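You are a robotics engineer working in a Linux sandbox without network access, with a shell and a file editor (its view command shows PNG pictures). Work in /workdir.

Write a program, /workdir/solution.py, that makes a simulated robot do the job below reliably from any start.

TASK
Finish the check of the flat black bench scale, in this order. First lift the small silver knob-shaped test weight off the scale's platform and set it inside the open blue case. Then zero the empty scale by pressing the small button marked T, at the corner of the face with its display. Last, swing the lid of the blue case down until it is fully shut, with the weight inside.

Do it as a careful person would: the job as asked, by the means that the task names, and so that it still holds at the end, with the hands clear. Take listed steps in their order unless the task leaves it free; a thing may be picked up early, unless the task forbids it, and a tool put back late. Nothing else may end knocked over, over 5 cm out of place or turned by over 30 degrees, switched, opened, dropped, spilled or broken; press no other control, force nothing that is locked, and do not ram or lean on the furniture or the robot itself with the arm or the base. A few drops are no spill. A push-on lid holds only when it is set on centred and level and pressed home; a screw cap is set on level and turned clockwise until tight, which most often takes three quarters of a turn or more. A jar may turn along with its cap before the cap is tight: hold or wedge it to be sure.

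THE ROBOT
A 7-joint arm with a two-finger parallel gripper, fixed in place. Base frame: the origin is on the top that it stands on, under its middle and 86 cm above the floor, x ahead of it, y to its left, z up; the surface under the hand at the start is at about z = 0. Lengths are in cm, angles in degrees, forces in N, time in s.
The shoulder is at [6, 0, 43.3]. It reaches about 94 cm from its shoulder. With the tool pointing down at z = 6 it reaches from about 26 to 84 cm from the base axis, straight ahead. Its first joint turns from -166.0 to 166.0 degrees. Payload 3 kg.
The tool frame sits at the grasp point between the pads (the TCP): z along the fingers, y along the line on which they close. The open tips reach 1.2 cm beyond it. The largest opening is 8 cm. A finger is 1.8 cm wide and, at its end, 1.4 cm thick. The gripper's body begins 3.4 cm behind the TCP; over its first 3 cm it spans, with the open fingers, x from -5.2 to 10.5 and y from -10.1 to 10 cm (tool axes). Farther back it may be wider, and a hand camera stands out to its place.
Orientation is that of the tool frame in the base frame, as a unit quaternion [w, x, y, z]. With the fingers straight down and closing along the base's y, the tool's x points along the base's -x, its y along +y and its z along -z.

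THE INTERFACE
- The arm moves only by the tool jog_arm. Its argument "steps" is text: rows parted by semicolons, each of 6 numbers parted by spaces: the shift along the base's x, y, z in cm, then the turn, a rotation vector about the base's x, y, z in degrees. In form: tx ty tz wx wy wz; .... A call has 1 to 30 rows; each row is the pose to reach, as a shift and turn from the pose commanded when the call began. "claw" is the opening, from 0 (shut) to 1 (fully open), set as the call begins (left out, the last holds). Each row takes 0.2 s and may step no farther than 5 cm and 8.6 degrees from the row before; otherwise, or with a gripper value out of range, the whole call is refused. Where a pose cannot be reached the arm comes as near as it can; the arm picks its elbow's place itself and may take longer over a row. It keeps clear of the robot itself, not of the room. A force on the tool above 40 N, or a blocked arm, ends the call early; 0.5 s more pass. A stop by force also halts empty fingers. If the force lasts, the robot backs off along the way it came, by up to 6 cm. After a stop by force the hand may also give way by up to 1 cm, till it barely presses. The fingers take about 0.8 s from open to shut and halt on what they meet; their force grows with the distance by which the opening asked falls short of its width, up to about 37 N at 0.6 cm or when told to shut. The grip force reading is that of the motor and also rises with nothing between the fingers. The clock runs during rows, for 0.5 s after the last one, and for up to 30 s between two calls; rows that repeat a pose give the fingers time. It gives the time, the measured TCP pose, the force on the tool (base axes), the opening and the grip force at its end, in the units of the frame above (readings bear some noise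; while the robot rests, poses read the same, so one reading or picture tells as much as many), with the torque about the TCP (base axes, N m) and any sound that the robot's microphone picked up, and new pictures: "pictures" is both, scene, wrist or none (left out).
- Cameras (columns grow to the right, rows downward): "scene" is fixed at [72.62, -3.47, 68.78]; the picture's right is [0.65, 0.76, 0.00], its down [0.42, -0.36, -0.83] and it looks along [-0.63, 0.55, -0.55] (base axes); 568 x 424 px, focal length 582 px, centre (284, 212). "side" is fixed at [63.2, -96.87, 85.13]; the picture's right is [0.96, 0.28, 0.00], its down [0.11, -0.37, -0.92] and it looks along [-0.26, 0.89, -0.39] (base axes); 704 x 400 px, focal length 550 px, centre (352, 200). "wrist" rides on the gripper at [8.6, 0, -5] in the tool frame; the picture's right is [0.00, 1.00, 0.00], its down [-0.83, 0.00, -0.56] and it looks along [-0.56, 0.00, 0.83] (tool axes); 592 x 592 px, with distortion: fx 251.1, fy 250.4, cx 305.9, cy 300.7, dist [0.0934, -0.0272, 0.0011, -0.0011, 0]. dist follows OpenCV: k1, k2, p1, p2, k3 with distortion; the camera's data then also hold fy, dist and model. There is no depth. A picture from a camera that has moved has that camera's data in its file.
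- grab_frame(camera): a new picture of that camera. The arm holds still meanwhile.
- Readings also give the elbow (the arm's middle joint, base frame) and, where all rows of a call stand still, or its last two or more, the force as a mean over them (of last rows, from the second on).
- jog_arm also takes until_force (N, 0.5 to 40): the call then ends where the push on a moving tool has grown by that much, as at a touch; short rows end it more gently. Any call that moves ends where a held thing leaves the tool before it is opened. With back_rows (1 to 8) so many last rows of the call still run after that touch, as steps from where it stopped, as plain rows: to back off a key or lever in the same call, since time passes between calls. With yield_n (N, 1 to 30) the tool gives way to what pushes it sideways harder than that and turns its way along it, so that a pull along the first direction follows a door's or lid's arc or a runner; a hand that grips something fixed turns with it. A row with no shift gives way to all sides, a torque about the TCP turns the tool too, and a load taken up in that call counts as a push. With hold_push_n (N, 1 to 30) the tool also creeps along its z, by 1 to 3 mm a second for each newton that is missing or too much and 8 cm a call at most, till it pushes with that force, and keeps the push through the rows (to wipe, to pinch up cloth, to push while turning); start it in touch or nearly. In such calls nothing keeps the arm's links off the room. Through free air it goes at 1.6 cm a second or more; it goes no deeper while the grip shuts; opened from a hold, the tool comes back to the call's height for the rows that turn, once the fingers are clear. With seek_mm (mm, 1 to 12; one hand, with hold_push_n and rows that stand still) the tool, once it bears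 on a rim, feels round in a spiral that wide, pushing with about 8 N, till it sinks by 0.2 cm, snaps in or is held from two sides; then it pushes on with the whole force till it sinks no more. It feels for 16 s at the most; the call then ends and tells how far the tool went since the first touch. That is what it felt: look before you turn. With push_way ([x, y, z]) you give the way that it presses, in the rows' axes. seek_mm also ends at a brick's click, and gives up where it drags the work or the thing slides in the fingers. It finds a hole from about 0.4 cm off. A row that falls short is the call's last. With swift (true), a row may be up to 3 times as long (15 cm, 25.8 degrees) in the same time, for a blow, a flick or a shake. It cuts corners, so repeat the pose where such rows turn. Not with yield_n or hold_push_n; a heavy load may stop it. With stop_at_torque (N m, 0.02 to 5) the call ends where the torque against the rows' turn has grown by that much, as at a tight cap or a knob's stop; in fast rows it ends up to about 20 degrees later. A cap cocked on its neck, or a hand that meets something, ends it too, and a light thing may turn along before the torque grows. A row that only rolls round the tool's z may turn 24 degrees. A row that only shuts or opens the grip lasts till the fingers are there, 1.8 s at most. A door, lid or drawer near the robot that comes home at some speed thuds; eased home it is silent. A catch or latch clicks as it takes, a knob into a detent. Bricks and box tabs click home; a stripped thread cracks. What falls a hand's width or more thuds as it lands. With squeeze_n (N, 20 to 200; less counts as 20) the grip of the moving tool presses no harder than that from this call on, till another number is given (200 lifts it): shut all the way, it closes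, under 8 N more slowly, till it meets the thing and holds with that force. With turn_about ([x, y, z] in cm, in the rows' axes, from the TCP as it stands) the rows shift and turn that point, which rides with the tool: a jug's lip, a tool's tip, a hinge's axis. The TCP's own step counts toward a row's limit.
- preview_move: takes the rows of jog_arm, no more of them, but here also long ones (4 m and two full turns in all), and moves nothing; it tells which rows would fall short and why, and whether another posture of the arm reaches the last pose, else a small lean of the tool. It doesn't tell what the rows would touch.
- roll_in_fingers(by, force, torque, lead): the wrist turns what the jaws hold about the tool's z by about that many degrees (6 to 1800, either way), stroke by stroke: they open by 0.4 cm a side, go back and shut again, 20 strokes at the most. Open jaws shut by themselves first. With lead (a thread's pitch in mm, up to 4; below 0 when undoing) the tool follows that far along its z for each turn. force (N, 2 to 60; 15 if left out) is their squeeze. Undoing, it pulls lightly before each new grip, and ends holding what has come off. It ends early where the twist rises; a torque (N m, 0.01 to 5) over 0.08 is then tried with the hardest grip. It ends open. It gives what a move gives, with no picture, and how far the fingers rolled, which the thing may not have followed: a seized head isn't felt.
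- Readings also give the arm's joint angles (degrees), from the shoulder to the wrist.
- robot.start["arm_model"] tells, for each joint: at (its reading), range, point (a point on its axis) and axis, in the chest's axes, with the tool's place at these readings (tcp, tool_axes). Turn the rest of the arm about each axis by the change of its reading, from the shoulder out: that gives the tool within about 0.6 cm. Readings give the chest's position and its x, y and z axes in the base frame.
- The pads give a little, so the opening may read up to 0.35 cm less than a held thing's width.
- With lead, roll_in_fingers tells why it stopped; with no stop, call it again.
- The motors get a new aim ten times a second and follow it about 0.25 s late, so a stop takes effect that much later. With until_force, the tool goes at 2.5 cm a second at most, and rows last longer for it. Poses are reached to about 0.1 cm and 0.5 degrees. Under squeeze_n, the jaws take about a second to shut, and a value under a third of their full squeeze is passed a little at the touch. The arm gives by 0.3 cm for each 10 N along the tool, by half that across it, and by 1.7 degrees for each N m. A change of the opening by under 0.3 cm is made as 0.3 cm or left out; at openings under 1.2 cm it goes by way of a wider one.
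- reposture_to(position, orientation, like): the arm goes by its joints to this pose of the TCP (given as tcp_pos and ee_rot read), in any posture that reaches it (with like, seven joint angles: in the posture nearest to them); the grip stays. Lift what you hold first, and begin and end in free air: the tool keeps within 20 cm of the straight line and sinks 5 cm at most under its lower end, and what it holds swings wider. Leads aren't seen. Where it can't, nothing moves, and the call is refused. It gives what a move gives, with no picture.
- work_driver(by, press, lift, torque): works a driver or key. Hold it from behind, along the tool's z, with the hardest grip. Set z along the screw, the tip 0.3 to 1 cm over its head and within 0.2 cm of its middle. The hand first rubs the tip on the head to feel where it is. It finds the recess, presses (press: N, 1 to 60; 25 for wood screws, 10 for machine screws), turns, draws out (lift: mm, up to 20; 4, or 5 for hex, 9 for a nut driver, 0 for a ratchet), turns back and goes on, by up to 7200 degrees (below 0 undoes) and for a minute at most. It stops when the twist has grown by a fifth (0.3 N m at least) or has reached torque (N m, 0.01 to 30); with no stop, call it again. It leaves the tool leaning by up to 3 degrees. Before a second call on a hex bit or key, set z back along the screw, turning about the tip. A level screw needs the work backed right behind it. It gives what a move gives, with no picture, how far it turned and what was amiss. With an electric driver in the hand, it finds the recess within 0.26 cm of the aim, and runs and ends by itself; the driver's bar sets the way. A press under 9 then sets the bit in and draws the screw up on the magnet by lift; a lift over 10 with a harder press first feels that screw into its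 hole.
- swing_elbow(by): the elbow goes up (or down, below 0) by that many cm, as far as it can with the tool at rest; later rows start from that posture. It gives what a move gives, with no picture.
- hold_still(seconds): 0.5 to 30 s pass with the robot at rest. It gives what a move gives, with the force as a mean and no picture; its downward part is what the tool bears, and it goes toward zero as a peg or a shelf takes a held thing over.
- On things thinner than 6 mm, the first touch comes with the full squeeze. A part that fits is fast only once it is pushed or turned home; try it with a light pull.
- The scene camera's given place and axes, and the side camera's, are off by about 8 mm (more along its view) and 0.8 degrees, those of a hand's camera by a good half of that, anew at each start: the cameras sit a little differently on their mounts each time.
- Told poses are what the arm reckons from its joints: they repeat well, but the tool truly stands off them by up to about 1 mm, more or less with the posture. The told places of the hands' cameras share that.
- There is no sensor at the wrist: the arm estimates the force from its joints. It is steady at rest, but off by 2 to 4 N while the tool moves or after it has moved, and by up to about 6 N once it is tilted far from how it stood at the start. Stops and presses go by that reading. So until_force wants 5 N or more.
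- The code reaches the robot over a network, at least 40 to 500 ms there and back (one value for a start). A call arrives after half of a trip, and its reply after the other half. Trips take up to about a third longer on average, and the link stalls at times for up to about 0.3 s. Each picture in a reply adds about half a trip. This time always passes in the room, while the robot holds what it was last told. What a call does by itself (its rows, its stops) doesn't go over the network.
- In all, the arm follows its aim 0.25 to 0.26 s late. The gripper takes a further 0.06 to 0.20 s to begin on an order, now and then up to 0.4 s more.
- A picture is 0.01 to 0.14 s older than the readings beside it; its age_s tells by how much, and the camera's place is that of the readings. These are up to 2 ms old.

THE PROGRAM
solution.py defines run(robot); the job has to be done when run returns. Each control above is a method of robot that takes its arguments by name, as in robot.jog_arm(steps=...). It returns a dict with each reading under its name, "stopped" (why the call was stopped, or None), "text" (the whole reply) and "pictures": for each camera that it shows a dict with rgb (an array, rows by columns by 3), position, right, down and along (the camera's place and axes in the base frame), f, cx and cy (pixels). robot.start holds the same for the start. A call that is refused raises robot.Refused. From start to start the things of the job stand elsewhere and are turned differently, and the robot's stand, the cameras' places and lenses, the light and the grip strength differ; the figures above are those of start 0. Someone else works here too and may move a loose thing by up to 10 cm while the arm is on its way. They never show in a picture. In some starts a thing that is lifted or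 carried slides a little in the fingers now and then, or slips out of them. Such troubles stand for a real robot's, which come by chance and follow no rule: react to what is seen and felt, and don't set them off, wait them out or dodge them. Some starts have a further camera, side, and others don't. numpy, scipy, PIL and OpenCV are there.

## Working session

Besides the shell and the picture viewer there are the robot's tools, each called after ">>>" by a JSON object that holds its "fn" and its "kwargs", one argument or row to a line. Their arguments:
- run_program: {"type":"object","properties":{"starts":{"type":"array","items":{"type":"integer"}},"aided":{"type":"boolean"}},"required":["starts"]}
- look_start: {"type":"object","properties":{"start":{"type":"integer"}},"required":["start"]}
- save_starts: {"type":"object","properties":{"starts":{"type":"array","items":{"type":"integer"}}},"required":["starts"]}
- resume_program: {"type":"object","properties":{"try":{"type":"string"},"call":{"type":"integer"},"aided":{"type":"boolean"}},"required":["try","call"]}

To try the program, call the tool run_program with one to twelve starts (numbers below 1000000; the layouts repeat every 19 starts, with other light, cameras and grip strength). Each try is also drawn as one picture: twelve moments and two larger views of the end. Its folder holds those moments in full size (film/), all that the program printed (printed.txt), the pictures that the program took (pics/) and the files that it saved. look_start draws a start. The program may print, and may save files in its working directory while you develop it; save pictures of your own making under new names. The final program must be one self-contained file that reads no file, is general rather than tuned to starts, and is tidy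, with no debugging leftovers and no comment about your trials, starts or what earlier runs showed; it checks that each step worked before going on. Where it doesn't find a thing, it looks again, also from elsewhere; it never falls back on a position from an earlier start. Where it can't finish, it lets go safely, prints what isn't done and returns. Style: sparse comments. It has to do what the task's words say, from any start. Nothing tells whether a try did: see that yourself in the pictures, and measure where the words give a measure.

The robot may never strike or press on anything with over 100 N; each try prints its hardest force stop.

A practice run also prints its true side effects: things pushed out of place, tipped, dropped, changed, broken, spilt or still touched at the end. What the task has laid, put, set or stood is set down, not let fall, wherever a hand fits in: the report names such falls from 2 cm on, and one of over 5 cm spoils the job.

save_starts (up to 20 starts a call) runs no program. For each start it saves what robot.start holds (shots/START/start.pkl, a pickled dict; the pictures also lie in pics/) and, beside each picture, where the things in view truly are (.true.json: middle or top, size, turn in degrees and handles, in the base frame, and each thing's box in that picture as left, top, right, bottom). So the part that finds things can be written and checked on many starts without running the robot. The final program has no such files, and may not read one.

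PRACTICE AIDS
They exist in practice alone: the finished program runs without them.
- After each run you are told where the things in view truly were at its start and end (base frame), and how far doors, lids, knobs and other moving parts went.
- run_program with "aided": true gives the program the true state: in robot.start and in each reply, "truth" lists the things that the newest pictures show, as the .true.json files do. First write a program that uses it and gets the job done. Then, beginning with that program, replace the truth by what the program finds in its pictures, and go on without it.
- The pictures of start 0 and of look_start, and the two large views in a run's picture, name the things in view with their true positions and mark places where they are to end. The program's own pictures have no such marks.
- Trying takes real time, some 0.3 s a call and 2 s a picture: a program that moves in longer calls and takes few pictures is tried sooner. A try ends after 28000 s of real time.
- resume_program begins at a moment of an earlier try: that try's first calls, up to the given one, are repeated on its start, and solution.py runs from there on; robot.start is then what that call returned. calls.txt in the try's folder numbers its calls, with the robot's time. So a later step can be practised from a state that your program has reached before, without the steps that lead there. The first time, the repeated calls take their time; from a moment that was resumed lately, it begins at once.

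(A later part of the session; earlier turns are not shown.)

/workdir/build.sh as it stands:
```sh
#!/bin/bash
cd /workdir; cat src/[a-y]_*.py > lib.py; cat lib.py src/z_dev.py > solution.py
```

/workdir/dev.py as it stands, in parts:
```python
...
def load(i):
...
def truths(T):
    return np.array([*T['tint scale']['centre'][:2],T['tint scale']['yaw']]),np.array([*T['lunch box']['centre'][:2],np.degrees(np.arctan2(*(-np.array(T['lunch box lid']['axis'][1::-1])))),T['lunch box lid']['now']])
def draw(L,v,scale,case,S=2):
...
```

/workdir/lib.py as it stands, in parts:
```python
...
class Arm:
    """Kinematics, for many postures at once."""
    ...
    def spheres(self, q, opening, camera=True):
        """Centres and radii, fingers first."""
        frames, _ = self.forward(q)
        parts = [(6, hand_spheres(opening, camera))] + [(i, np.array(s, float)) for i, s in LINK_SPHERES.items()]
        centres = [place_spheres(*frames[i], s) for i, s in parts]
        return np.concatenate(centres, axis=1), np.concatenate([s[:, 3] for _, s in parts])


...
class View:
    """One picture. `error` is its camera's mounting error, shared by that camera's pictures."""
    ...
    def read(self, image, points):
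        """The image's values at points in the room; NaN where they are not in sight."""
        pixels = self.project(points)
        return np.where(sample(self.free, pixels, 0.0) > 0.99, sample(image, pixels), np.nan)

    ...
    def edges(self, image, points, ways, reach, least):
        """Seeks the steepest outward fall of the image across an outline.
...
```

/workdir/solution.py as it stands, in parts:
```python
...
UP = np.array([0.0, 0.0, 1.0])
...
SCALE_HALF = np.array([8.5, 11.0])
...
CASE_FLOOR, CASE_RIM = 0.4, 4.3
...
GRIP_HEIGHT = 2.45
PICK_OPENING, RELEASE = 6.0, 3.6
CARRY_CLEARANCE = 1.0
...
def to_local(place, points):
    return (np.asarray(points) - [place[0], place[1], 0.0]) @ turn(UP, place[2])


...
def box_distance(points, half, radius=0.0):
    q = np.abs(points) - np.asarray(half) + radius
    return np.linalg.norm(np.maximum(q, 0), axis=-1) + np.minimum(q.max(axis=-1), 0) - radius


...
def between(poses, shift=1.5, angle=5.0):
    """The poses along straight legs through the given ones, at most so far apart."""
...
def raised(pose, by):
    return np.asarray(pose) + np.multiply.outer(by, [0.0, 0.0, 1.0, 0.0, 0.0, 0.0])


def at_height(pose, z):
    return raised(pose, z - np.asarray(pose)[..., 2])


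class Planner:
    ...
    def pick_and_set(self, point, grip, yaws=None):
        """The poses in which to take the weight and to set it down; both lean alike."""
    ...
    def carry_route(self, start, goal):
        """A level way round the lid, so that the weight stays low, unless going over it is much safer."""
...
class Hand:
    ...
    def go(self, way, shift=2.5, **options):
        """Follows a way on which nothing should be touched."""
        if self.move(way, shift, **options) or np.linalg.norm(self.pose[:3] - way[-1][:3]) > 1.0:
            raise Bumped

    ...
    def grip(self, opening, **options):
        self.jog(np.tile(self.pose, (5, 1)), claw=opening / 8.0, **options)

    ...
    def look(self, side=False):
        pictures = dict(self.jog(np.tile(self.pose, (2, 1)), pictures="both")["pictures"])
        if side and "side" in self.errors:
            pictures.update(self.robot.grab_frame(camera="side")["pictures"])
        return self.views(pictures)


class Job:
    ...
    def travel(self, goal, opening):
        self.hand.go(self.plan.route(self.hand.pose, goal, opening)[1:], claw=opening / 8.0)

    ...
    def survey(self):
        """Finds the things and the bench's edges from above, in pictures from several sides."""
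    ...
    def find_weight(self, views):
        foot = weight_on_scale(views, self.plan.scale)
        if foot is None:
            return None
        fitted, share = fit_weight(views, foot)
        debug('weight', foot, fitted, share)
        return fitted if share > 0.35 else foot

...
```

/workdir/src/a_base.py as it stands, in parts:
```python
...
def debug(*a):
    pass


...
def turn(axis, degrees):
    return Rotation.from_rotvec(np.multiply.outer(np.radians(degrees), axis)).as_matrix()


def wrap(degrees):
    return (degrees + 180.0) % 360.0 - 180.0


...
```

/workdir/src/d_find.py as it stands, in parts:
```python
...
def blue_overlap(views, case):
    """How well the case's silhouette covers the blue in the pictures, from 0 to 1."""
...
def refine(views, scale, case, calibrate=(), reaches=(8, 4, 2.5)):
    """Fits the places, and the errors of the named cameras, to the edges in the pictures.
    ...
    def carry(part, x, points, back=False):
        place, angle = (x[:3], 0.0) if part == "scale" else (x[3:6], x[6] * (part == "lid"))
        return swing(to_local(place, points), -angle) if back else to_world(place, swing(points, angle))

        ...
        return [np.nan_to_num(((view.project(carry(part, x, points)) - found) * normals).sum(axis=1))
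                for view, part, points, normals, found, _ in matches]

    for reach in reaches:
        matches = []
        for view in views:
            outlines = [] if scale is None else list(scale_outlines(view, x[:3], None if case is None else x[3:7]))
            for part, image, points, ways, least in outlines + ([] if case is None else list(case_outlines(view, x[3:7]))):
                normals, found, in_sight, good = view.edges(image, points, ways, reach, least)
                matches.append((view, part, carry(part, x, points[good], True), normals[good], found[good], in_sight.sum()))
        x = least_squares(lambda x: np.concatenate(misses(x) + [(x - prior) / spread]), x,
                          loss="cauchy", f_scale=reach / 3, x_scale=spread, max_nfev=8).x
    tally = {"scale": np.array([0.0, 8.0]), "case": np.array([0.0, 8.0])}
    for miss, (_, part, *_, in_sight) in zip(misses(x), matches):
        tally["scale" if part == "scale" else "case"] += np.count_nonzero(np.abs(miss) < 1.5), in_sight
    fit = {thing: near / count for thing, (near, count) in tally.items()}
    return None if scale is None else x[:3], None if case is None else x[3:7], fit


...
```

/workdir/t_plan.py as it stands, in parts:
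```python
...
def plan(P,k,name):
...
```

```bash
cd /workdir; cat > rep.py <<'E'
"""Compact per-run summary from log.pkl and debug.txt"""
import sys, pickle, re, numpy as np, glob
np.set_printoptions(precision=2,suppress=True,linewidth=220)
for d in sys.argv[1:]:
    L=open(d+'/debug.txt').read().splitlines(); print('==',d)
    out=[]
    for l in L:
        if re.match(r'(identify)',l): out.append('id '+re.findall(r"\{'scale[^}]*\}",l)[0].replace("'scale': ",'').replace("'case': ",''))
        elif l.startswith('locate'): out.append(re.findall(r"\{'scale[^}]*\}",l)[0].replace("'scale': ",'').replace("'case': ",''))
        elif re.match(r'(width|set down|tare|shut|lid press|slide|cpu|   other|weight on|Trace)',l): out.append(l.strip())
        elif l.startswith('weight'): out.append('fit '+l.split()[-1])
        elif l.startswith('  #') and ('stopped' in l and 'until_force=6' not in l or 'reach' in l or 'leant' in l or 'thud' in l): out.append('\n   !!'+l+'\n')
    print(' | '.join(out))
    z=[re.findall(r'\[(.*?)\], None, (\d+)',l) for l in L if 'TRUE cabinet' in l]
    print('   knob',' '.join(f"{k[0][0].replace(', ','/')}t{k[0][1]}" for k in z if k))
E
python rep.py runs/006_start{0,1,3,4,5,6,7,8,9,10,11,12} runs/005_start2
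```

```text
== runs/006_start0
id {0.89, 0.92} | id {0.92, 0.89} | weight on scale 0.81714374 | fit 0.89 | {0.81, 0.77} | weight on scale 0.63099116 | fit 0.65 | width 1.15 | {0.92, 0.79} | {0.76, 0.51} | other case [ 33.06  58.15  96.4  103.29] {'scale': 0.0, 'case': 0.44} | other case [ 30.17  57.5  185.34   0.33] {'scale': 0.0, 'case': 0.13} | other case [32.81 58.1  96.85 50.06] {'scale': 0.0, 'case': 0.31} | width 1.15 | set down True 0.50 | {0.73, 0.53} | other case [ 33.29  58.22  96.31 104.87] {'scale': 0.0, 'case': 0.49} | other case [ 33.11  57.91 275.7    0.  ] {'scale': 0.0, 'case': 0.3} | other case [33.09 58.19 95.83 50.2 ] {'scale': 0.0, 'case': 0.32} | {0.8, 0.81} | tare True -0.16 1 | {0.8, 0.74} | {0.88, 0.78} | {0.92, 0.55} | other case [ 30.85  57.53 279.27 104.91] {'scale': 0.0, 'case': 0.14} | other case [ 33.38  58.31 276.05   1.85] {'scale': 0.0, 'case': 0.52} | other case [33.48 58.02 96.79 50.03] {'scale': 0.0, 'case': 0.23} | shut [33.38 58.21 96.47  0.  ] 1 | lid press True 0.02 1 | {0.92, 0.82} | cpu 38.85
   knob 7.8/45.7/3.2t0 7.8/45.7/3.2t0 7.8/45.6/6.6t1 26.2/39.6/6.1t0 33.3/58.0/6.3t0 33.4/58.0/6.2t0 33.5/58.1/2.4t0 33.4/58.1/1.8t0 33.4/58.2/1.8t0
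== runs/006_start1
id {0.96, 0.96} | id {0.93, 0.9} | weight on scale 0.98748094 | fit 0.99 | {0.9, 0.83} | weight on scale 0.81730884 | fit 0.98 | width 1.31 | {0.89, 0.92} | {0.89, 0.81} | width 1.31 | set down True 0.00 | {0.89, 0.82} | {0.78, 0.92} | tare True -0.19 1 | {0.76, 0.92} | slide 6.22 1.19 [0.   0.08 3.85 0.19] | {0.87, 0.2} | other case [ 28.9   50.75 311.12 104.77] {'scale': 0.0, 'case': 0.76} | {0.94, 0.84} | {0.85, 0.77} | shut [ 28.98  50.9  310.9    1.93] 1 | lid press True -0.08 1 | {0.91, 0.78} | cpu 35.40
   knob 9.6/37.3/3.2t0 9.5/37.4/3.2t0 9.6/37.4/6.7t0 9.6/37.4/6.6t0 30.8/52.7/6.6t1 30.8/52.7/6.6t0 30.8/52.8/3.0t0 30.9/52.7/1.8t0 28.6/50.7/1.8t0 28.5/50.7/1.8t0 28.6/50.7/1.8t0
== runs/006_start3
id {0.93, 0.94} | id {0.95, 0.75} | weight on scale 0.8821181 | fit 0.99 | {0.83, 0.9} | weight on scale 0.8399875 | fit 0.87 | width 1.28 | {0.78, 0.9} | {0.92, 0.59} | other case [ 37.78  55.   115.21 104.76] {'scale': 0.0, 'case': 0.59} | other case [35.6  51.61 25.2   0.53] {'scale': 0.0, 'case': 0.16} | other case [ 37.25  54.75 115.27  50.16] {'scale': 0.0, 'case': 0.27} | width 1.28 | set down True -0.05 | {0.92, 0.63} | other case [ 37.78  55.04 115.26 105.14] {'scale': 0.0, 'case': 0.63} | other case [35.86 50.98 25.12 -2.54] {'scale': 0.0, 'case': 0.15} | other case [35.84 50.51 16.18 50.02] {'scale': 0.0, 'case': 0.16} | {0.91, 0.86} | tare True -0.09 1 | {0.91, 0.86} | {0.95, 0.83} | {0.95, 0.6} | other case [ 34.53  53.12 296.48  96.25] {'scale': 0.0, 'case': 0.08} | other case [ 37.57  54.99 115.22   2.13] {'scale': 0.0, 'case': 0.6} | other case [ 37.27  56.32 115.96  50.  ] {'scale': 0.0, 'case': 0.16} | shut [ 37.57  54.99 115.22   2.13] 1 | lid press True -0.04 1 | {0.93, 0.81} | cpu 38.70
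   knob 22.2/40.3/3.2t0 22.3/40.3/3.2t0 22.2/40.2/6.6t0 22.2/40.3/6.7t0 35.5/35.1/6.7t0 39.3/52.3/6.7t0 39.2/52.3/3.0t0 39.3/52.3/1.8t0 39.2/52.3/1.8t0 39.3/52.3/1.8t0
== runs/006_start4
id {0.92, 0.93} | id {0.91, 0.9} | weight on scale 0.8336336 | fit 0.95 | {0.8, 0.84} | weight on scale 0.7762832 | fit 0.65 | width 1.15 | {0.86, 0.84} | {0.91, 0.83} | width 1.15 | set down True -0.02 | {0.92, 0.8} | {0.86, 0.86} | tare True -0.19 1 | {0.85, 0.86} | {0.94, 0.82} | {0.87, 0.88} | shut [ 28.55  62.83 253.42   1.83] 1 | lid press True -0.05 1 | {0.93, 0.91} | cpu 34.72
   knob 20.4/44.9/3.2t0 20.4/44.8/3.2t0 20.3/44.8/6.7t1 20.3/44.8/6.6t1 28.4/62.8/6.7t1 28.3/62.8/6.7t1 28.3/62.8/2.9t0 28.3/62.8/1.8t0
== runs/006_start5
id {0.95, 0.94} | id {0.94, 0.91} | weight on scale 0.90198314 | fit 0.99 | {0.66, 0.85} | weight on scale 0.77602327 | fit 0.98 | width 1.17 | {0.54, 0.75} | other scale [18.79 36.8  45.44] {'scale': 0.6, 'case': 0.75} | {0.92, 0.51} | other case [ 35.85  52.84 174.63 104.74] {'scale': 0.0, 'case': 0.51} | other case [35.95 52.72 -3.65  0.23] {'scale': 0.0, 'case': 0.36} | other case [ 35.84  52.7  174.24  73.81] {'scale': 0.0, 'case': 0.38} | width 1.17 | set down True 0.10 | {0.93, 0.58} | other case [ 35.76  52.87 174.98 104.59] {'scale': 0.0, 'case': 0.58} | other case [35.29 52.91 -5.31  0.16] {'scale': 0.0, 'case': 0.29} | other case [ 35.76  52.86 175.08  50.  ] {'scale': 0.0, 'case': 0.42} | {0.82, 0.76} | tare True 0.07 1 | {0.83, 0.79} | {0.96, 0.76} | {0.93, 0.7} | other case [ 29.97  48.77 336.29 104.89] {'scale': 0.0, 'case': 0.01} | other case [ 35.65  52.92 175.4    2.4 ] {'scale': 0.0, 'case': 0.7} | other case [ 35.96  53.21 175.22  50.  ] {'scale': 0.0, 'case': 0.28} | shut [ 35.65  52.93 175.39   2.41] 1 | lid press True 0.05 1 | {0.95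, 0.86} | cpu 46.74
   knob 23.3/33.5/3.2t0 23.3/33.5/3.2t0 23.3/33.4/6.6t0 23.4/33.5/6.6t0 11.5/48.6/6.6t1 36.0/53.1/6.5t1 36.0/53.1/6.6t1 36.0/53.0/2.9t1 36.1/53.1/1.8t0
== runs/006_start6
id {0.97, 0.95} | id {0.95, 0.96} | weight on scale 0.75906545 | fit 0.99 | {0.85, 0.91} | weight on scale 0.80399674 | fit 0.98 | width 1.29 | {0.82, 0.92} | {0.9, 0.69} | other case [ 39.38  53.04 135.27 104.35] {'scale': 0.0, 'case': 0.69} | other case [38.9  51.56 11.42  1.75] {'scale': 0.0, 'case': 0.1} | other case [ 34.28  53.28 232.2   49.99] {'scale': 0.0, 'case': 0.13} | width 1.29 | set down True -0.05 | {0.9, 0.66} | other case [ 39.37  53.04 135.35 104.45] {'scale': 0.0, 'case': 0.66} | other case [ 39.14  51.78 193.91   0.55] {'scale': 0.0, 'case': 0.1} | other case [ 34.45  53.12 225.47  49.93] {'scale': 0.0, 'case': 0.4} | {0.8, 0.87} | tare True -0.19 1 | {0.8, 0.86} | {0.94, 0.82} | {0.94, 0.75} | shut [ 39.28  52.97 135.17   2.21] 1 | lid press True -0.02 1 | {0.92, 0.88} | cpu 36.37
   knob 14.4/36.5/3.2t0 14.5/36.5/3.2t0 14.5/36.5/6.7t0 20.2/58.4/6.7t0 40.5/54.0/6.8t0 40.5/54.1/6.7t0 40.5/54.0/3.0t0 40.5/54.1/1.8t0
== runs/006_start7
id {0.67, 0.83} | id {0.71, 0.84} | weight on scale 0.84150827 | fit 0.91 | {0.62, 0.8} | weight on scale 0.7664892 | fit 0.98 | width 1.17 | {0.89, 0.76} | {0.92, 0.75} | width 1.17 | set down True 0.04 | {0.92, 0.8} | {0.6, 0.82} | other scale [  3.26  22.11 -88.91] {'scale': 0.34, 'case': 0.83} | tare True -0.11 1 | {0.75, 0.82} | slide 12.50 3.25 [  0.     0.1  165.72   0.21] | {0.89, 0.15} | other case [ 54.73  23.64 261.89 104.46] {'scale': 0.0, 'case': 0.69} | other case [57.04 23.58  4.83  0.66] {'scale': 0.0, 'case': 0.11} | other case [ 54.74  23.64 261.47  65.88] {'scale': 0.0, 'case': 0.37} | {0.95, 0.79} | {0.9, 0.6} | other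 case [ 55.15  23.6   72.68 105.  ] {'scale': 0.0, 'case': 0.11} | other case [54.26 23.98 80.13  1.18] {'scale': 0.0, 'case': 0.59} | other case [ 53.77  26.15 259.45  51.58] {'scale': 0.0, 'case': 0.21} | shut [ 54.37  23.96 259.99   0.89] 1 | lid press True 0.07 1 | {0.71, 0.69} | other case [56.09 23.7  80.05 84.59] {'scale': 0.0, 'case': 0.21} | other case [ 54.14  23.89 260.18   0.88] {'scale': 0.0, 'case': 0.7} | other case [ 54.16  24.01 259.9   50.  ] {'scale': 0.0, 'case': 0.23} | cpu 44.36
   knob 28.0/20.7/3.2t0 28.0/20.7/3.2t0 27.9/20.6/6.6t0 57.4/23.1/6.6t1 57.5/23.2/6.6t0 57.5/23.0/2.9t0 57.5/23.1/1.8t0 54.4/23.5/1.8t0 53.9/23.9/1.8t0
== runs/006_start8
id {0.96, 0.82} | id {0.91, 0.78} | weight on scale 0.9108647 | fit 0.99 | {0.82, 0.74} | weight on scale 0.8951092 | fit 0.98 | width 1.32 | {0.77, 0.65} | other case [ 34.42  54.73   6.21 104.76] {'scale': 0.0, 'case': 0.65} | other case [33.27 60.59 84.66  0.08] {'scale': 0.0, 'case': 0.17} | other case [ 32.98  60.8  274.91  52.06] {'scale': 0.0, 'case': 0.14} | {0.9, 0.53} | other case [34.32 54.81  5.99 99.91] {'scale': 0.0, 'case': 0.54} | other case [ 33.16  54.66 186.04   0.  ] {'scale': 0.0, 'case': 0.44} | other case [34.53 54.98  7.25 49.98] {'scale': 0.0, 'case': 0.42} | width 1.32 | set down True 0.06 | {0.9, 0.58} | other case [ 34.28  54.82   6.05 100.31] {'scale': 0.0, 'case': 0.58} | other case [ 33.16  54.71 186.06  -0.  ] {'scale': 0.0, 'case': 0.45} | other case [34.29 54.82  6.06 51.42] {'scale': 0.0, 'case': 0.47} | {0.78, 0.68} | other case [ 34.4   54.75   5.97 103.95] {'scale': 0.0, 'case': 0.68} | other case [ 34.6   58.26 263.9    7.19] {'scale': 0.0, 'case': 0.13} | other case [ 32.36  58.52 261.04  70.67] {'scale': 0.0, 'case': 0.16} | tare True -0.12 1 | {0.8, 0.68} | other case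 [ 34.42  54.75   6.11 104.17] {'scale': 0.0, 'case': 0.68} | other case [33.52 58.51 84.47  0.06] {'scale': 0.0, 'case': 0.12} | other case [ 32.35  58.67 259.65  66.96] {'scale': 0.0, 'case': 0.19} | {0.95, 0.77} | {0.9, 0.7} | shut [34.36 54.99  6.01  2.3 ] 1 | lid press True 0.11 1 | {0.9, 0.79} | cpu 40.71
   knob 25.8/35.1/3.2t0 25.9/35.1/3.2t0 25.9/35.1/6.7t0 34.4/54.5/6.6t1 34.4/54.5/6.6t1 34.3/54.5/2.9t0 34.4/54.6/1.8t0 34.3/54.6/1.8t0
== runs/006_start9
id {0.93, 0.92} | id {0.95, 0.85} | weight on scale 0.69219357 | fit 0.78 | {0.83, 0.81} | weight on scale 0.74018896 | fit 0.85 | width 1.30 | {0.8, 0.72} | {0.9, 0.62} | other case [ 43.75  48.37 319.98 105.46] {'scale': 0.0, 'case': 0.62} | other case [ 43.89  48.16 140.81   0.  ] {'scale': 0.0, 'case': 0.48} | other case [ 43.75  48.37 320.    50.  ] {'scale': 0.0, 'case': 0.55} | width 1.30 | set down True 0.04 | {0.9, 0.72} | {0.86, 0.81} | tare True -0.18 1 | {0.86, 0.83} | slide 19.32 4.02 [0.   0.07 0.18 0.18] | {0.91, 0.32} | other case [ 41.73  45.86 -40.05 106.25] {'scale': 0.0, 'case': 0.74} | {0.95, 0.85} | {0.9, 0.78} | shut [ 41.48  45.45 -39.33   1.98] 1 | lid press True -0.01 1 | {0.92, 0.91} | cpu 36.80
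   knob 8.6/37.3/3.2t0 8.7/37.3/3.2t0 8.7/37.3/6.6t0 26.8/43.0/6.6t1 43.4/48.3/6.6t0 43.4/48.3/2.9t0 43.4/48.3/1.8t0 41.5/45.9/1.8t0 41.1/45.3/1.8t0
== runs/006_start10
id {0.86, 0.92} | id {0.86, 0.91} | weight on scale 0.8380459 | fit 0.99 | {0.85, 0.85} | weight on scale 0.76170033 | fit 0.98 | width 1.33 | {0.92, 0.89} | {0.92, 0.85} | width 1.33 | set down True 0.04 | {0.92, 0.85} | {0.85, 0.87} | tare True -0.13 1 | {0.85, 0.85} | {0.93, 0.81} | {0.92, 0.77} | shut [ 37.75  47.36 293.25   0.98] 1 | lid press True 0.06 1 | {0.9, 0.83} | cpu 35.34
   knob 16.7/44.6/3.2t0 16.9/44.6/3.2t0 16.8/44.4/6.6t0 16.8/44.5/6.6t0 37.5/47.4/6.6t0 37.5/47.3/2.9t0 37.6/47.4/1.8t0 37.5/47.4/1.8t0
== runs/006_start11
id {0.95, 0.95} | id {0.93, 0.93} | weight on scale 0.7784459 | fit 0.99 | {0.82, 0.86} | weight on scale 0.6487746 | fit 0.98 | width 1.17 | {0.88, 0.86} | {0.83, 0.67} | other case [ 45.92  43.1  145.99 104.89] {'scale': 0.0, 'case': 0.67} | other case [ 46.08  42.98 326.15   0.  ] {'scale': 0.0, 'case': 0.47} | other case [ 45.91  43.09 146.09  50.  ] {'scale': 0.0, 'case': 0.52} | width 1.15 | set down True 0.35 | {0.92, 0.66} | other case [ 46.04  43.28 145.7  105.98] {'scale': 0.0, 'case': 0.66} | other case [ 45.19  43.86 325.83  -0.26] {'scale': 0.0, 'case': 0.31} | other case [ 46.05  43.28 145.78  49.98] {'scale': 0.0, 'case': 0.53} | {0.83, 0.81} | tare True -0.15 1 | {0.82, 0.83} | {0.91, 0.79} | {0.9, 0.72} | shut [ 45.84  43.06 145.51   2.64] 1 | lid press True -0.08 1 | {0.9, 0.88} | cpu 36.51
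   knob 11.4/40.0/3.2t0 11.4/40.0/3.2t0 11.4/39.9/6.6t1 11.5/39.9/6.6t1 28.0/53.8/6.6t1 46.2/43.0/6.3t0 46.2/43.0/6.3t0 46.0/43.0/2.6t0 46.1/43.0/1.8t0
== runs/006_start12
id {0.4, 0.96} | id {0.76, 0.91} | weight on scale 0.9170015 | fit 0.99 | {0.65, 0.77} | weight on scale 0.9163979 | fit 0.98 | width 1.29 | {0.67, 0.82} | {0.92, 0.66} | other case [ 26.64  61.79 251.51 105.84] {'scale': 0.0, 'case': 0.66} | other case [26.63 61.57 71.06  0.  ] {'scale': 0.0, 'case': 0.37} | other case [27.97 61.17 71.   50.  ] {'scale': 0.0, 'case': 0.18} | width 1.29 | set down True 0.00 | {0.92, 0.69} | other case [ 26.63  61.78 251.52 105.85] {'scale': 0.0, 'case': 0.69} | other case [27.24 62.24 67.47 -8.57] {'scale': 0.0, 'case': 0.14} | other case [ 26.72  61.72 252.24  50.11] {'scale': 0.0, 'case': 0.39} | {0.76, 0.87} | tare True -0.16 1 | {0.77, 0.86} | {0.93, 0.86} | {0.78, 0.84} | shut [ 26.74  61.74 251.43   0.76] 1 | lid press True -0.04 1 | {0.76, 0.84} | cpu 37.56
   knob 20.9/39.1/3.2t0 20.9/39.1/6.6t0 27.0/61.7/6.6t0 27.1/61.8/3.0t0 27.0/61.8/1.8t0
== runs/005_start2
id {0.95, 0.95} | id {0.93, 0.91} | weight on scale 0.94911534 | fit 0.99 | {0.82, 0.9} | weight on scale 0.79707974 | fit 0.98 | width 1.30 | {0.74, 0.88} | {0.86, 0.68} | other case [ 39.59  47.78  46.51 104.76] {'scale': 0.0, 'case': 0.68} | other case [39.52 47.7  46.55  0.  ] {'scale': 0.0, 'case': 0.51} | other case [39.53 47.82 47.12 50.06] {'scale': 0.0, 'case': 0.64} | width 1.28 | set down True -0.01 | {0.86, 0.75} | {0.81, 0.89} | tare True -0.18 1 | {0.82, 0.85} | {0.94, 0.87} | {0.9, 0.82} | shut [39.5  47.97 46.74  2.17] 1 | lid press True -0.02 1 | {0.91, 0.88} | cpu 30.62
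   knob 19.8/31.4/3.2t0 19.9/31.4/3.2t0 19.8/31.4/6.7t1 37.4/45.6/6.7t0 37.4/45.7/3.0t0 37.5/45.7/1.8t0 37.4/45.7/1.8t0 37.5/45.7/1.8t0
```

```bash
cd /workdir && cat >> dev.py <<'E'
def looks(L,d):
    """(call number, views, truth) for each look of a run, with the run's calibration"""
    import re,ast
    log=pickle.load(open(d+'/log.pkl','rb')); arm=L.Arm(log[0][2])
    line=[l for l in open(d+'/debug.txt') if l.startswith('identify')][-1]
    E={k:np.array(v) for k,v in ast.literal_eval(line[line.rindex('{'):]).items()}
    T={}; out=[]
    for n,(name,kw,r) in enumerate(log):
        for t in r.get('truth') or []:
            if t['name']=='lunch box' and 'top' in t: t['centre']=t['top']
            T[t['name']]=t
        if 'joint angles' in r: q=r['joint angles']; w=r['grip_width']
        V=[]
        for nm,p in (r.get('pictures') or {}).items():
            c,rad=arm.spheres(np.array(q),w,camera=nm!='wrist'); V.append(L.View(nm,p,E[nm],c[0],rad))
        if V and name=='grab_frame': out[-1][1].extend(V)
        elif V: out.append((n,V,dict(T)))
    return out
E
cat > t_draw.py <<'E'
from dev import *; import lib as L, sys
ims=[]
for a in sys.argv[2:]:
    d,k=a.split(':'); n,V,T=looks(L,d)[int(k)]; ts,tc=truths(T)
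    for v in V[:2]:
        im=draw(L,v,ts,tc,1); ims.append(np.pad(im,((0,592-im.shape[0]),(0,592-im.shape[1]),(0,0))))
cv2.imwrite(sys.argv[1],np.hstack([np.vstack(ims[i:i+2]) for i in range(0,len(ims),2)]))
E
python t_draw.py v/a.png runs/006_start0:6 runs/006_start5:6 runs/006_start8:7; grep -h "TRUE.*\(tape\|scale\)" runs/006_start*/debug.txt | sort | uniq -c
```

```text
      7       TRUE electrical tape roll ([28.3, 28.3, 1.0], None, 0, -135.0)
      1       TRUE electrical tape roll ([31.8, 24.7, 1.0], None, 0, -135.0)
      3       TRUE electrical tape roll ([31.8, 24.8, 1.0], None, 0, -135.0)
      1       TRUE electrical tape roll ([35.0, -5.0, 1.0], None, 0, 180.0)
      7       TRUE tint scale ([15.4, 40.2, 0.9], None, 0, 45.0)
      1       TRUE tint scale ([19.0, 36.6, 0.9], None, 0, 45.0)
      3       TRUE tint scale ([19.0, 36.7, 0.9], None, 0, 45.0)
      1       TRUE tint scale ([34.3, 12.5, 0.9], None, 0, 0.0)
```

View /workdir/v/a.png

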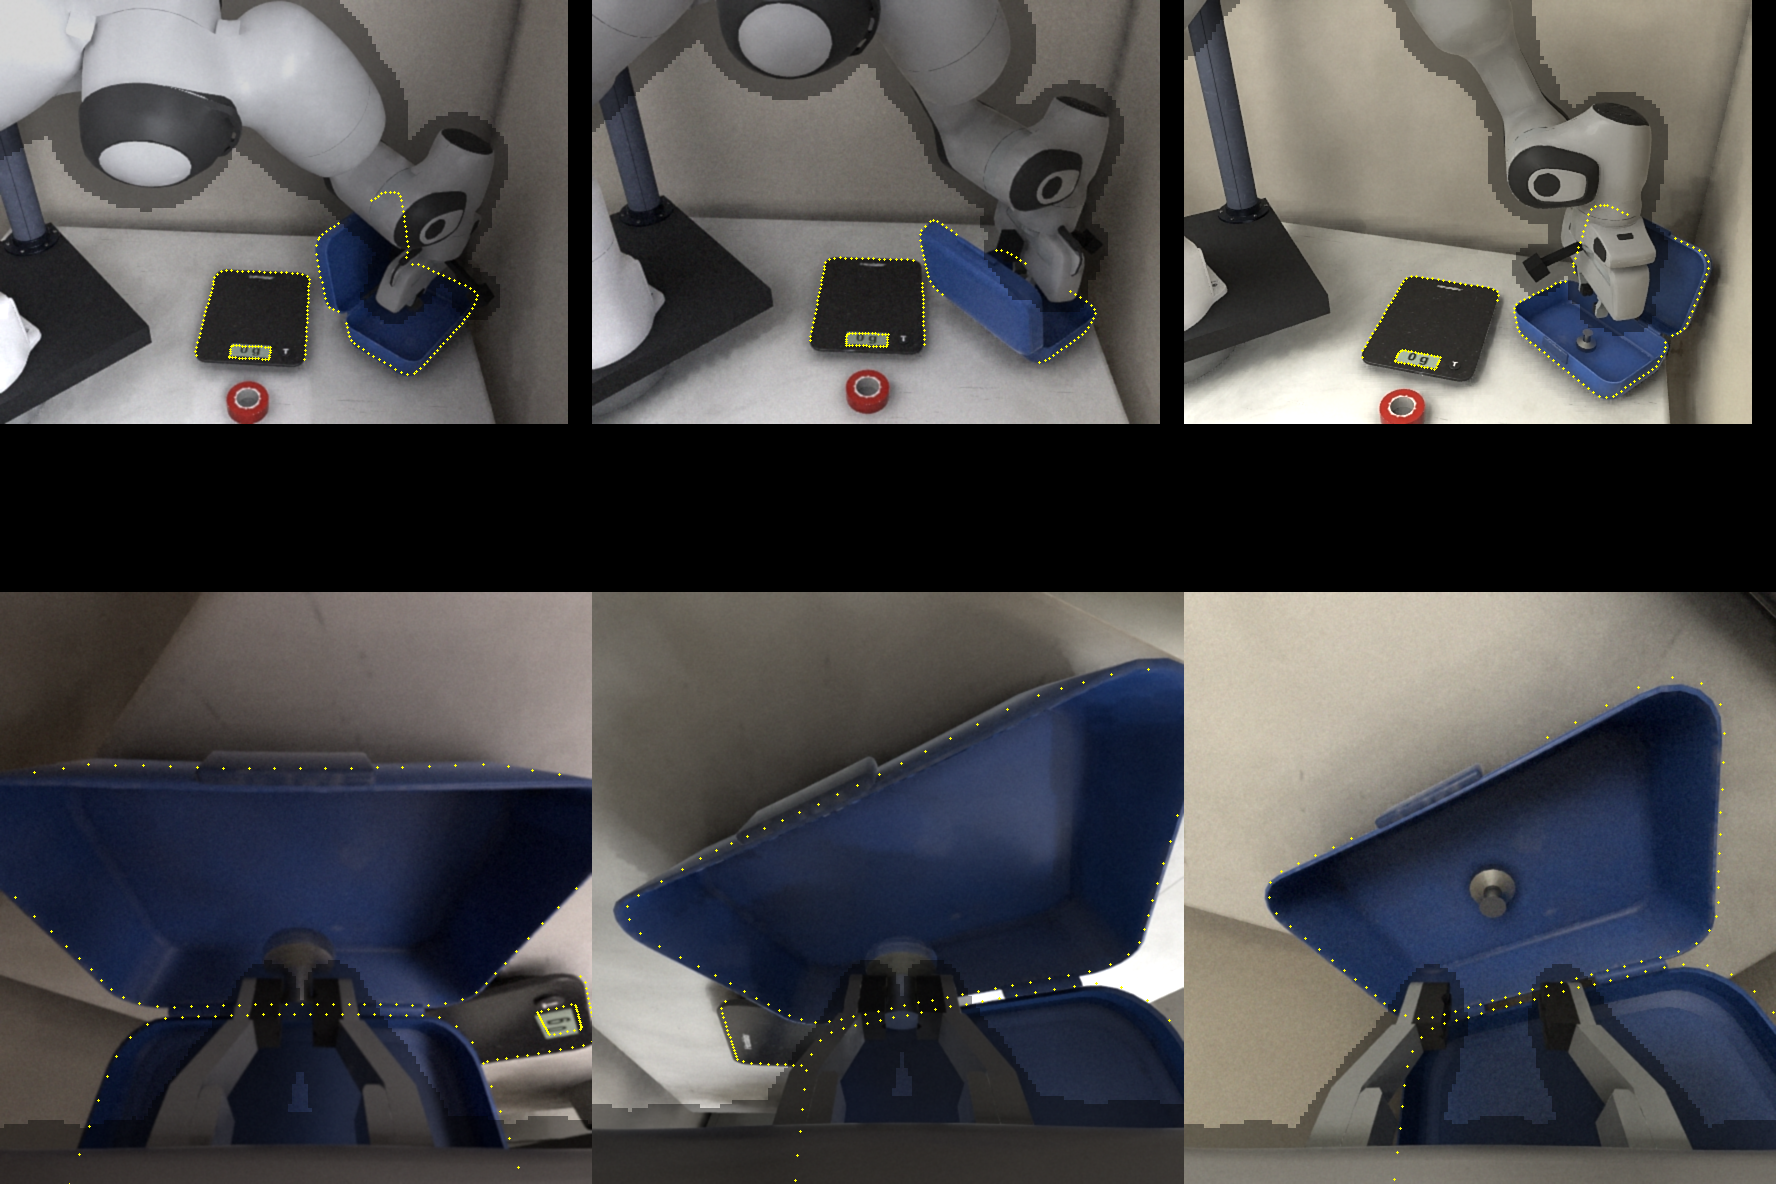

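```bash
cd /workdir && python - <<'E'
def sub(f,a,b):
    s=open(f).read(); assert a in s,(f,a); open(f,'w').write(s.replace(a,b))
sub('src/d_find.py','''                normals, found, in_sight, good = view.edges(image, points, ways, reach, least)
                matches.append((view, part, carry(part, x, points[good], True), normals[good], found[good], in_sight.sum()))
''','''                if len(points):
                    slack = max(1.0, 0.14 * view.focal[0] / np.linalg.norm(points - view.origin, axis=1).mean())
                    normals, found, in_sight, good = view.edges(image, points, ways, reach * slack, least)
                    matches.append((view, part, carry(part, x, points[good], True), normals[good] / slack,
                                    found[good], in_sight.sum()))
''')
E
./build.sh; cat > t_fit.py <<'E'
from dev import *; import lib as L, sys
rng=np.random.default_rng(0)
for d in sys.argv[1:]:
    print(d)
    for n,V,T in looks(L,d):
        ts,tc=truths(T); s,c,f=L.refine(V,ts,tc)
        line='  #%2d scale %.2f e%.1f case %.2f ov %.2f e%.1f/%.1f/%.1f | wrong'%(n,f['scale'],np.linalg.norm((s-ts)[:2]),f['case'],L.blue_overlap(V,c),np.linalg.norm((c-tc)[:2]),L.wrap(c-tc)[2],(c-tc)[3])
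        for k in range(4):
            dc=np.r_[(L.turn(L.UP,tc[2])@[[3,0,0],[0,3,0],[0,0,0],[0,0,0]][k])[:2],0,[0,0,105-2*tc[3],50-tc[3]][k]]
            ds=np.r_[(L.turn(L.UP,ts[2])@[[3,0,0],[0,3,0],[0,0,0],[0,0,0]][k])[:2],0]
            s2,c2,f2=L.refine(V,ts+ds,tc+dc)
            line+=' %.2f/%.2f'%(f2['case'],L.blue_overlap(V,c2))+('*' if np.abs(c2-tc).max()<2 else ' ')+(' (s%.2f)'%f2['scale'] if k<2 else '')
        print(line)
E
(python t_fit.py runs/006_start{0,8} > v/a.txt & python t_fit.py runs/006_start{5,7} > v/b.txt; wait; cat v/a.txt v/b.txt)
```

```text
runs/006_start0
  # 0 scale 0.89 e0.3 case 0.92 ov 0.80 e0.1/0.0/-0.1 | wrong 0.92/0.80* (s0.38) 0.83/0.80* (s0.46) 0.51/0.49  0.41/0.51 
  # 5 scale 0.91 e0.3 case 0.85 ov 0.79 e0.1/-0.2/-0.2 | wrong 0.37/0.79* (s0.37) 0.34/0.77* (s0.50) 0.26/0.55  0.31/0.50 
  # 7 scale 0.90 e0.3 case 0.86 ov 0.85 e0.2/-0.1/-0.5 | wrong 0.75/0.86* (s0.36) 0.39/0.82* (s0.42) 0.22/0.53  0.38/0.50 
  # 9 scale 0.89 e0.3 case 0.92 ov 0.87 e0.1/-0.2/0.3 | wrong 0.92/0.87* (s0.39) 0.50/0.87* (s0.41) 0.28/0.55  0.40/0.53 
  #12 scale 0.83 e0.2 case 0.78 ov 0.72 e0.2/-0.4/-0.1 | wrong 0.66/0.72* (s0.36) 0.19/0.67* (s0.50) 0.42/0.46  0.42/0.52 
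  #17 scale 0.90 e0.3 case 0.82 ov 0.60 e0.2/-0.2/0.1 | wrong 0.79/0.60* (s0.31) 0.22/0.58* (s0.56) 0.45/0.38  0.45/0.41 
  #20 scale 0.76 e0.3 case 0.67 ov 0.79 e0.2/-0.8/1.3 | wrong 0.25/0.76  (s0.34) 0.23/0.82* (s0.29) 0.53/0.57  0.39/0.67 
  #25 scale 0.73 e0.3 case 0.66 ov 0.82 e0.1/-0.5/1.2 | wrong 0.42/0.81  (s0.36) 0.25/0.83* (s0.33) 0.32/0.57  0.42/0.65 
  #28 scale 0.84 e0.3 case 0.82 ov 0.83 e0.3/0.4/-0.7 | wrong 0.42/0.83  (s0.40) 0.25/0.76* (s0.35) 0.37/0.52  0.42/0.57 
  #33 scale 0.84 e0.3 case 0.74 ov 0.84 e0.3/0.6/-1.0 | wrong 0.52/0.84* (s0.39) 0.22/0.80* (s0.34) 0.36/0.53  0.43/0.57 
  #36 scale 0.89 e0.2 case 0.80 ov 0.82 e0.1/-0.4/0.1 | wrong 0.79/0.82* (s0.41) 0.23/0.73  (s0.85) 0.50/0.38  0.36/0.39 
  #42 scale 0.92 e0.3 case 0.59 ov 0.84 e0.2/0.2/2.3 | wrong 0.20/0.74  (s0.36) 0.30/0.74* (s0.43) 0.19/0.51  0.22/0.62 
  #49 scale 0.92 e0.3 case 0.83 ov 0.85 e0.2/-0.2/0.9 | wrong 0.29/0.73  (s0.36) 0.33/0.82* (s0.41) 0.28/0.51  0.30/0.62 
runs/006_start8
  # 0 scale 0.96 e0.1 case 0.82 ov 0.75 e0.1/-0.1/0.6 | wrong 0.80/0.75* (s0.43) 0.70/0.74* (s0.49) 0.49/0.41  0.75/0.77 
  # 5 scale 0.91 e0.0 case 0.67 ov 0.85 e0.3/-0.2/-4.7 | wrong 0.30/0.75  (s0.41) 0.29/0.82  (s0.38) 0.18/0.31  0.45/0.42 
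  # 7 scale 0.91 e0.1 case 0.77 ov 0.81 e0.1/-0.3/-0.1 | wrong 0.31/0.72  (s0.40) 0.32/0.79  (s0.33) 0.39/0.40  0.48/0.51 
  # 9 scale 0.91 e0.1 case 0.82 ov 0.80 e0.2/-0.0/-0.1 | wrong 0.57/0.78  (s0.37) 0.37/0.78  (s0.39) 0.47/0.40  0.50/0.53 
  #12 scale 0.89 e0.2 case 0.74 ov 0.79 e0.2/-0.4/-0.4 | wrong 0.37/0.68  (s0.38) 0.35/0.79* (s0.41) 0.56/0.49  0.55/0.58 
  #17 scale 0.84 e0.2 case 0.65 ov 0.82 e0.2/-0.2/-0.3 | wrong 0.25/0.70  (s0.35) 0.50/0.82* (s0.22) 0.44/0.43  0.42/0.53 
  #19 scale 0.90 e0.1 case 0.64 ov 0.68 e0.3/-0.2/-6.0 | wrong 0.29/0.56* (s0.47) 0.19/0.56  (s0.34) 0.57/0.56  0.54/0.61 
  #24 scale 0.90 e0.1 case 0.69 ov 0.66 e0.2/-0.4/-4.9 | wrong 0.25/0.46  (s0.46) 0.21/0.57  (s0.34) 0.18/0.60  0.60/0.62 
  #26 scale 0.79 e0.2 case 0.69 ov 0.73 e0.2/-0.3/-1.0 | wrong 0.20/0.63  (s0.40) 0.61/0.73* (s0.34) 0.45/0.39  0.48/0.49 
  #31 scale 0.83 e0.2 case 0.68 ov 0.72 e0.2/-0.2/-0.8 | wrong 0.23/0.66* (s0.38) 0.59/0.72* (s0.35) 0.42/0.39  0.50/0.49 
  #33 scale 0.95 e0.1 case 0.82 ov 0.80 e0.3/-0.0/-0.0 | wrong 0.70/0.80* (s0.43) 0.35/0.72  (s0.95) 0.11/0.30  0.49/0.60 
  #39 scale 0.90 e0.1 case 0.83 ov 0.83 e0.3/0.0/2.3 | wrong 0.46/0.75  (s0.43) 0.29/0.68  (s0.34) 0.24/0.45  0.28/0.58 
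  #45 scale 0.91 e0.1 case 0.79 ov 0.84 e0.2/-0.3/1.3 | wrong 0.69/0.82  (s0.41) 0.22/0.65  (s0.33) 0.25/0.41  0.32/0.62 
runs/006_start5
  # 0 scale 0.93 e0.1 case 0.95 ov 0.77 e0.2/-0.3/0.3 | wrong 0.95/0.77* (s0.40) 0.94/0.77* (s0.39) 0.76/0.57  0.47/0.52 
  # 3 scale 0.92 e0.2 case 0.86 ov 0.73 e0.1/-0.5/0.5 | wrong 0.27/0.62  (s0.44) 0.21/0.45  (s0.35) 0.55/0.49  0.34/0.43 
  # 5 scale 0.95 e0.2 case 0.89 ov 0.84 e0.0/-0.1/0.4 | wrong 0.41/0.78* (s0.41) 0.23/0.45  (s0.32) 0.38/0.65  0.40/0.51 
  # 7 scale 0.91 e0.2 case 0.95 ov 0.81 e0.1/-0.2/0.2 | wrong 0.95/0.81* (s0.40) 0.95/0.81* (s0.35) 0.38/0.50  0.42/0.43 
  #10 scale 0.83 e0.2 case 0.86 ov 0.88 e0.1/-0.6/0.6 | wrong 0.36/0.86* (s0.32) 0.29/0.58  (s0.35) 0.37/0.66  0.48/0.63 
  #15 scale 0.73 e0.2 case 0.86 ov 0.87 e0.2/-0.1/0.3 | wrong 0.34/0.79  (s0.40) 0.20/0.58  (s0.33) 0.38/0.69  0.44/0.64 
  #18 scale 0.93 e0.3 case 0.61 ov 0.67 e0.5/-0.5/-1.3 | wrong 0.21/0.52  (s0.43) 0.19/0.48  (s0.38) 0.42/0.57  0.46/0.61 
  #23 scale 0.93 e0.3 case 0.66 ov 0.71 e0.2/-0.6/-0.2 | wrong 0.23/0.56  (s0.43) 0.18/0.50  (s0.36) 0.46/0.59  0.46/0.65 
  #26 scale 0.86 e0.3 case 0.84 ov 0.89 e0.3/-1.1/1.1 | wrong 0.37/0.71* (s0.42) 0.20/0.61  (s0.39) 0.37/0.60  0.42/0.63 
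  #31 scale 0.87 e0.3 case 0.87 ov 0.89 e0.2/-0.8/0.8 | wrong 0.37/0.65  (s0.44) 0.22/0.61  (s0.39) 0.39/0.60  0.41/0.63 
  #34 scale 0.97 e0.2 case 0.79 ov 0.71 e0.1/-0.3/0.4 | wrong 0.77/0.71* (s0.50) 0.78/0.71* (s0.96) 0.77/0.31  0.50/0.35 
  #40 scale 0.93 e0.2 case 0.73 ov 0.86 e0.2/-0.1/2.0 | wrong 0.38/0.68  (s0.36) 0.26/0.81  (s0.41) 0.17/0.54  0.28/0.63 
  #47 scale 0.96 e0.2 case 0.86 ov 0.90 e0.2/-0.2/1.3 | wrong 0.43/0.73  (s0.43) 0.42/0.90* (s0.39) 0.20/0.57  0.43/0.67 
runs/006_start7
  # 0 scale 0.73 e0.1 case 0.90 ov 0.86 e0.1/0.3/0.2 | wrong 0.90/0.86* (s0.30) 0.90/0.86* (s0.45) 0.49/0.44  0.58/0.84 
  # 5 scale 0.64 e0.1 case 0.81 ov 0.91 e0.1/0.1/-0.0 | wrong 0.81/0.91* (s0.28) 0.19/0.75  (s0.44) 0.33/0.49  0.45/0.67 
  # 7 scale 0.69 e0.2 case 0.84 ov 0.91 e0.1/0.2/0.2 | wrong 0.84/0.91* (s0.29) 0.19/0.76  (s0.32) 0.36/0.45  0.44/0.60 
  # 9 scale 0.68 e0.1 case 0.82 ov 0.90 e0.1/0.4/0.1 | wrong 0.83/0.90* (s0.30) 0.24/0.77  (s0.33) 0.52/0.42  0.48/0.60 
  #12 scale 0.79 e0.3 case 0.80 ov 0.84 e0.0/0.3/0.0 | wrong 0.81/0.84* (s0.35) 0.22/0.60  (s0.45) 0.49/0.57  0.44/0.58 
  #17 scale 0.89 e0.3 case 0.76 ov 0.90 e0.0/0.2/-0.1 | wrong 0.86/0.89* (s0.34) 0.20/0.65  (s0.53) 0.44/0.62  0.40/0.60 
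  #19 scale 0.92 e0.4 case 0.78 ov 0.85 e0.2/0.1/-0.5 | wrong 0.78/0.85* (s0.43) 0.20/0.60  (s0.45) 0.54/0.60  0.51/0.70 
  #24 scale 0.92 e0.4 case 0.82 ov 0.84 e0.2/0.0/-0.5 | wrong 0.83/0.84* (s0.46) 0.19/0.62  (s0.45) 0.31/0.55  0.54/0.70 
  #26 scale 0.78 e0.3 case 0.83 ov 0.81 e0.2/0.3/-0.5 | wrong 0.83/0.81* (s0.32) 0.34/0.80* (s0.37) 0.62/0.65  0.51/0.65 
  #31 scale 0.80 e0.3 case 0.83 ov 0.81 e0.2/0.3/-0.3 | wrong 0.83/0.81* (s0.36) 0.27/0.80* (s0.36) 0.60/0.65  0.50/0.65 
  #36 scale 0.89 e0.4 case 0.80 ov 0.85 e0.1/-0.1/-0.3 | wrong 0.64/0.84* (s0.34) 0.17/0.64  (s0.49) 0.42/0.56  0.45/0.67 
  #38 scale 0.95 e0.3 case 0.80 ov 0.90 e0.0/0.1/-0.3 | wrong 0.79/0.90* (s0.48) 0.27/0.79  (s0.95) 0.58/0.26  0.52/0.40 
  #44 scale 0.90 e0.4 case 0.68 ov 0.90 e0.3/-0.4/0.9 | wrong 0.21/0.78* (s0.38) 0.30/0.79* (s0.44) 0.27/0.54  0.33/0.73 
  #50 scale 0.72 e0.3 case 0.68 ov 0.89 e0.0/-0.0/0.9 | wrong 0.54/0.89* (s0.25) 0.31/0.76  (s0.31) 0.19/0.47  0.23/0.66 
```

```bash
cd /workdir && cat > exp_drop.py <<'E'


def _run(robot):
    job = Job(robot); hand, plan = job.hand, job.plan
    views = job.survey(); foot = job.find_weight(views)
    k = int(abs(robot.start['tcp_pos'][0]) * 100) % 5
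    pick, place, cost = plan.pick_and_set(foot + GRIP_HEIGHT * UP, GRIP_HEIGHT)
    job.travel(raised(pick, 6.0), PICK_OPENING); hand.go([pick], 0.5); hand.grip(0.0, squeeze_n=25)
    height = CASE_RIM + CARRY_CLEARANCE + GRIP_HEIGHT
    hand.go([at_height(pick, height)], 1.0)
    way = between(plan.carry_route(hand.pose, at_height(place, height)), 0.3, 3)
    ds = box_distance(to_local(plan.scale, way[:, :3])[:, :2], SCALE_HALF, 2.0); dc = box_distance(to_local(plan.case, way[:, :3])[:, :2], [10.5, 6.9], 2.3)
    i = [np.argmax(np.minimum(ds, dc)), np.argmax(ds > 0.3), np.argmax(dc < 0.5), np.argmax(dc < -0.8), np.argmax(ds > -0.6)][k]
    debug('MODE', k)
    hand.go(list(way[:i + 1:4]) + [way[i]], 1.5)
    hand.grip(6.0)
    spot = hand.pose.copy()
    hand.go([at_height(spot, 14.0)]); hand.look()
    for yaw in (60, 0, -60):
        home = plan.home(); home[3] += yaw
        job.travel(home, 8.0); hand.look(side=yaw == 0)
E
./build.sh; cat exp_drop.py >> solution.py; python - <<'E'
import sys; sys.path.insert(0,'/workdir')
from dev import *
print({i:int(abs(load(i)[0]['tcp_pos'][0])*100)%5 for i in range(19)})
E
```

```text
{0: 0, 1: 3, 2: 1, 3: 2, 4: 2, 5: 1, 6: 3, 7: 3, 8: 2, 9: 1, 10: 1, 11: 1, 12: 4, 13: 4, 14: 0, 15: 2, 16: 3, 17: 4, 18: 0}
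```

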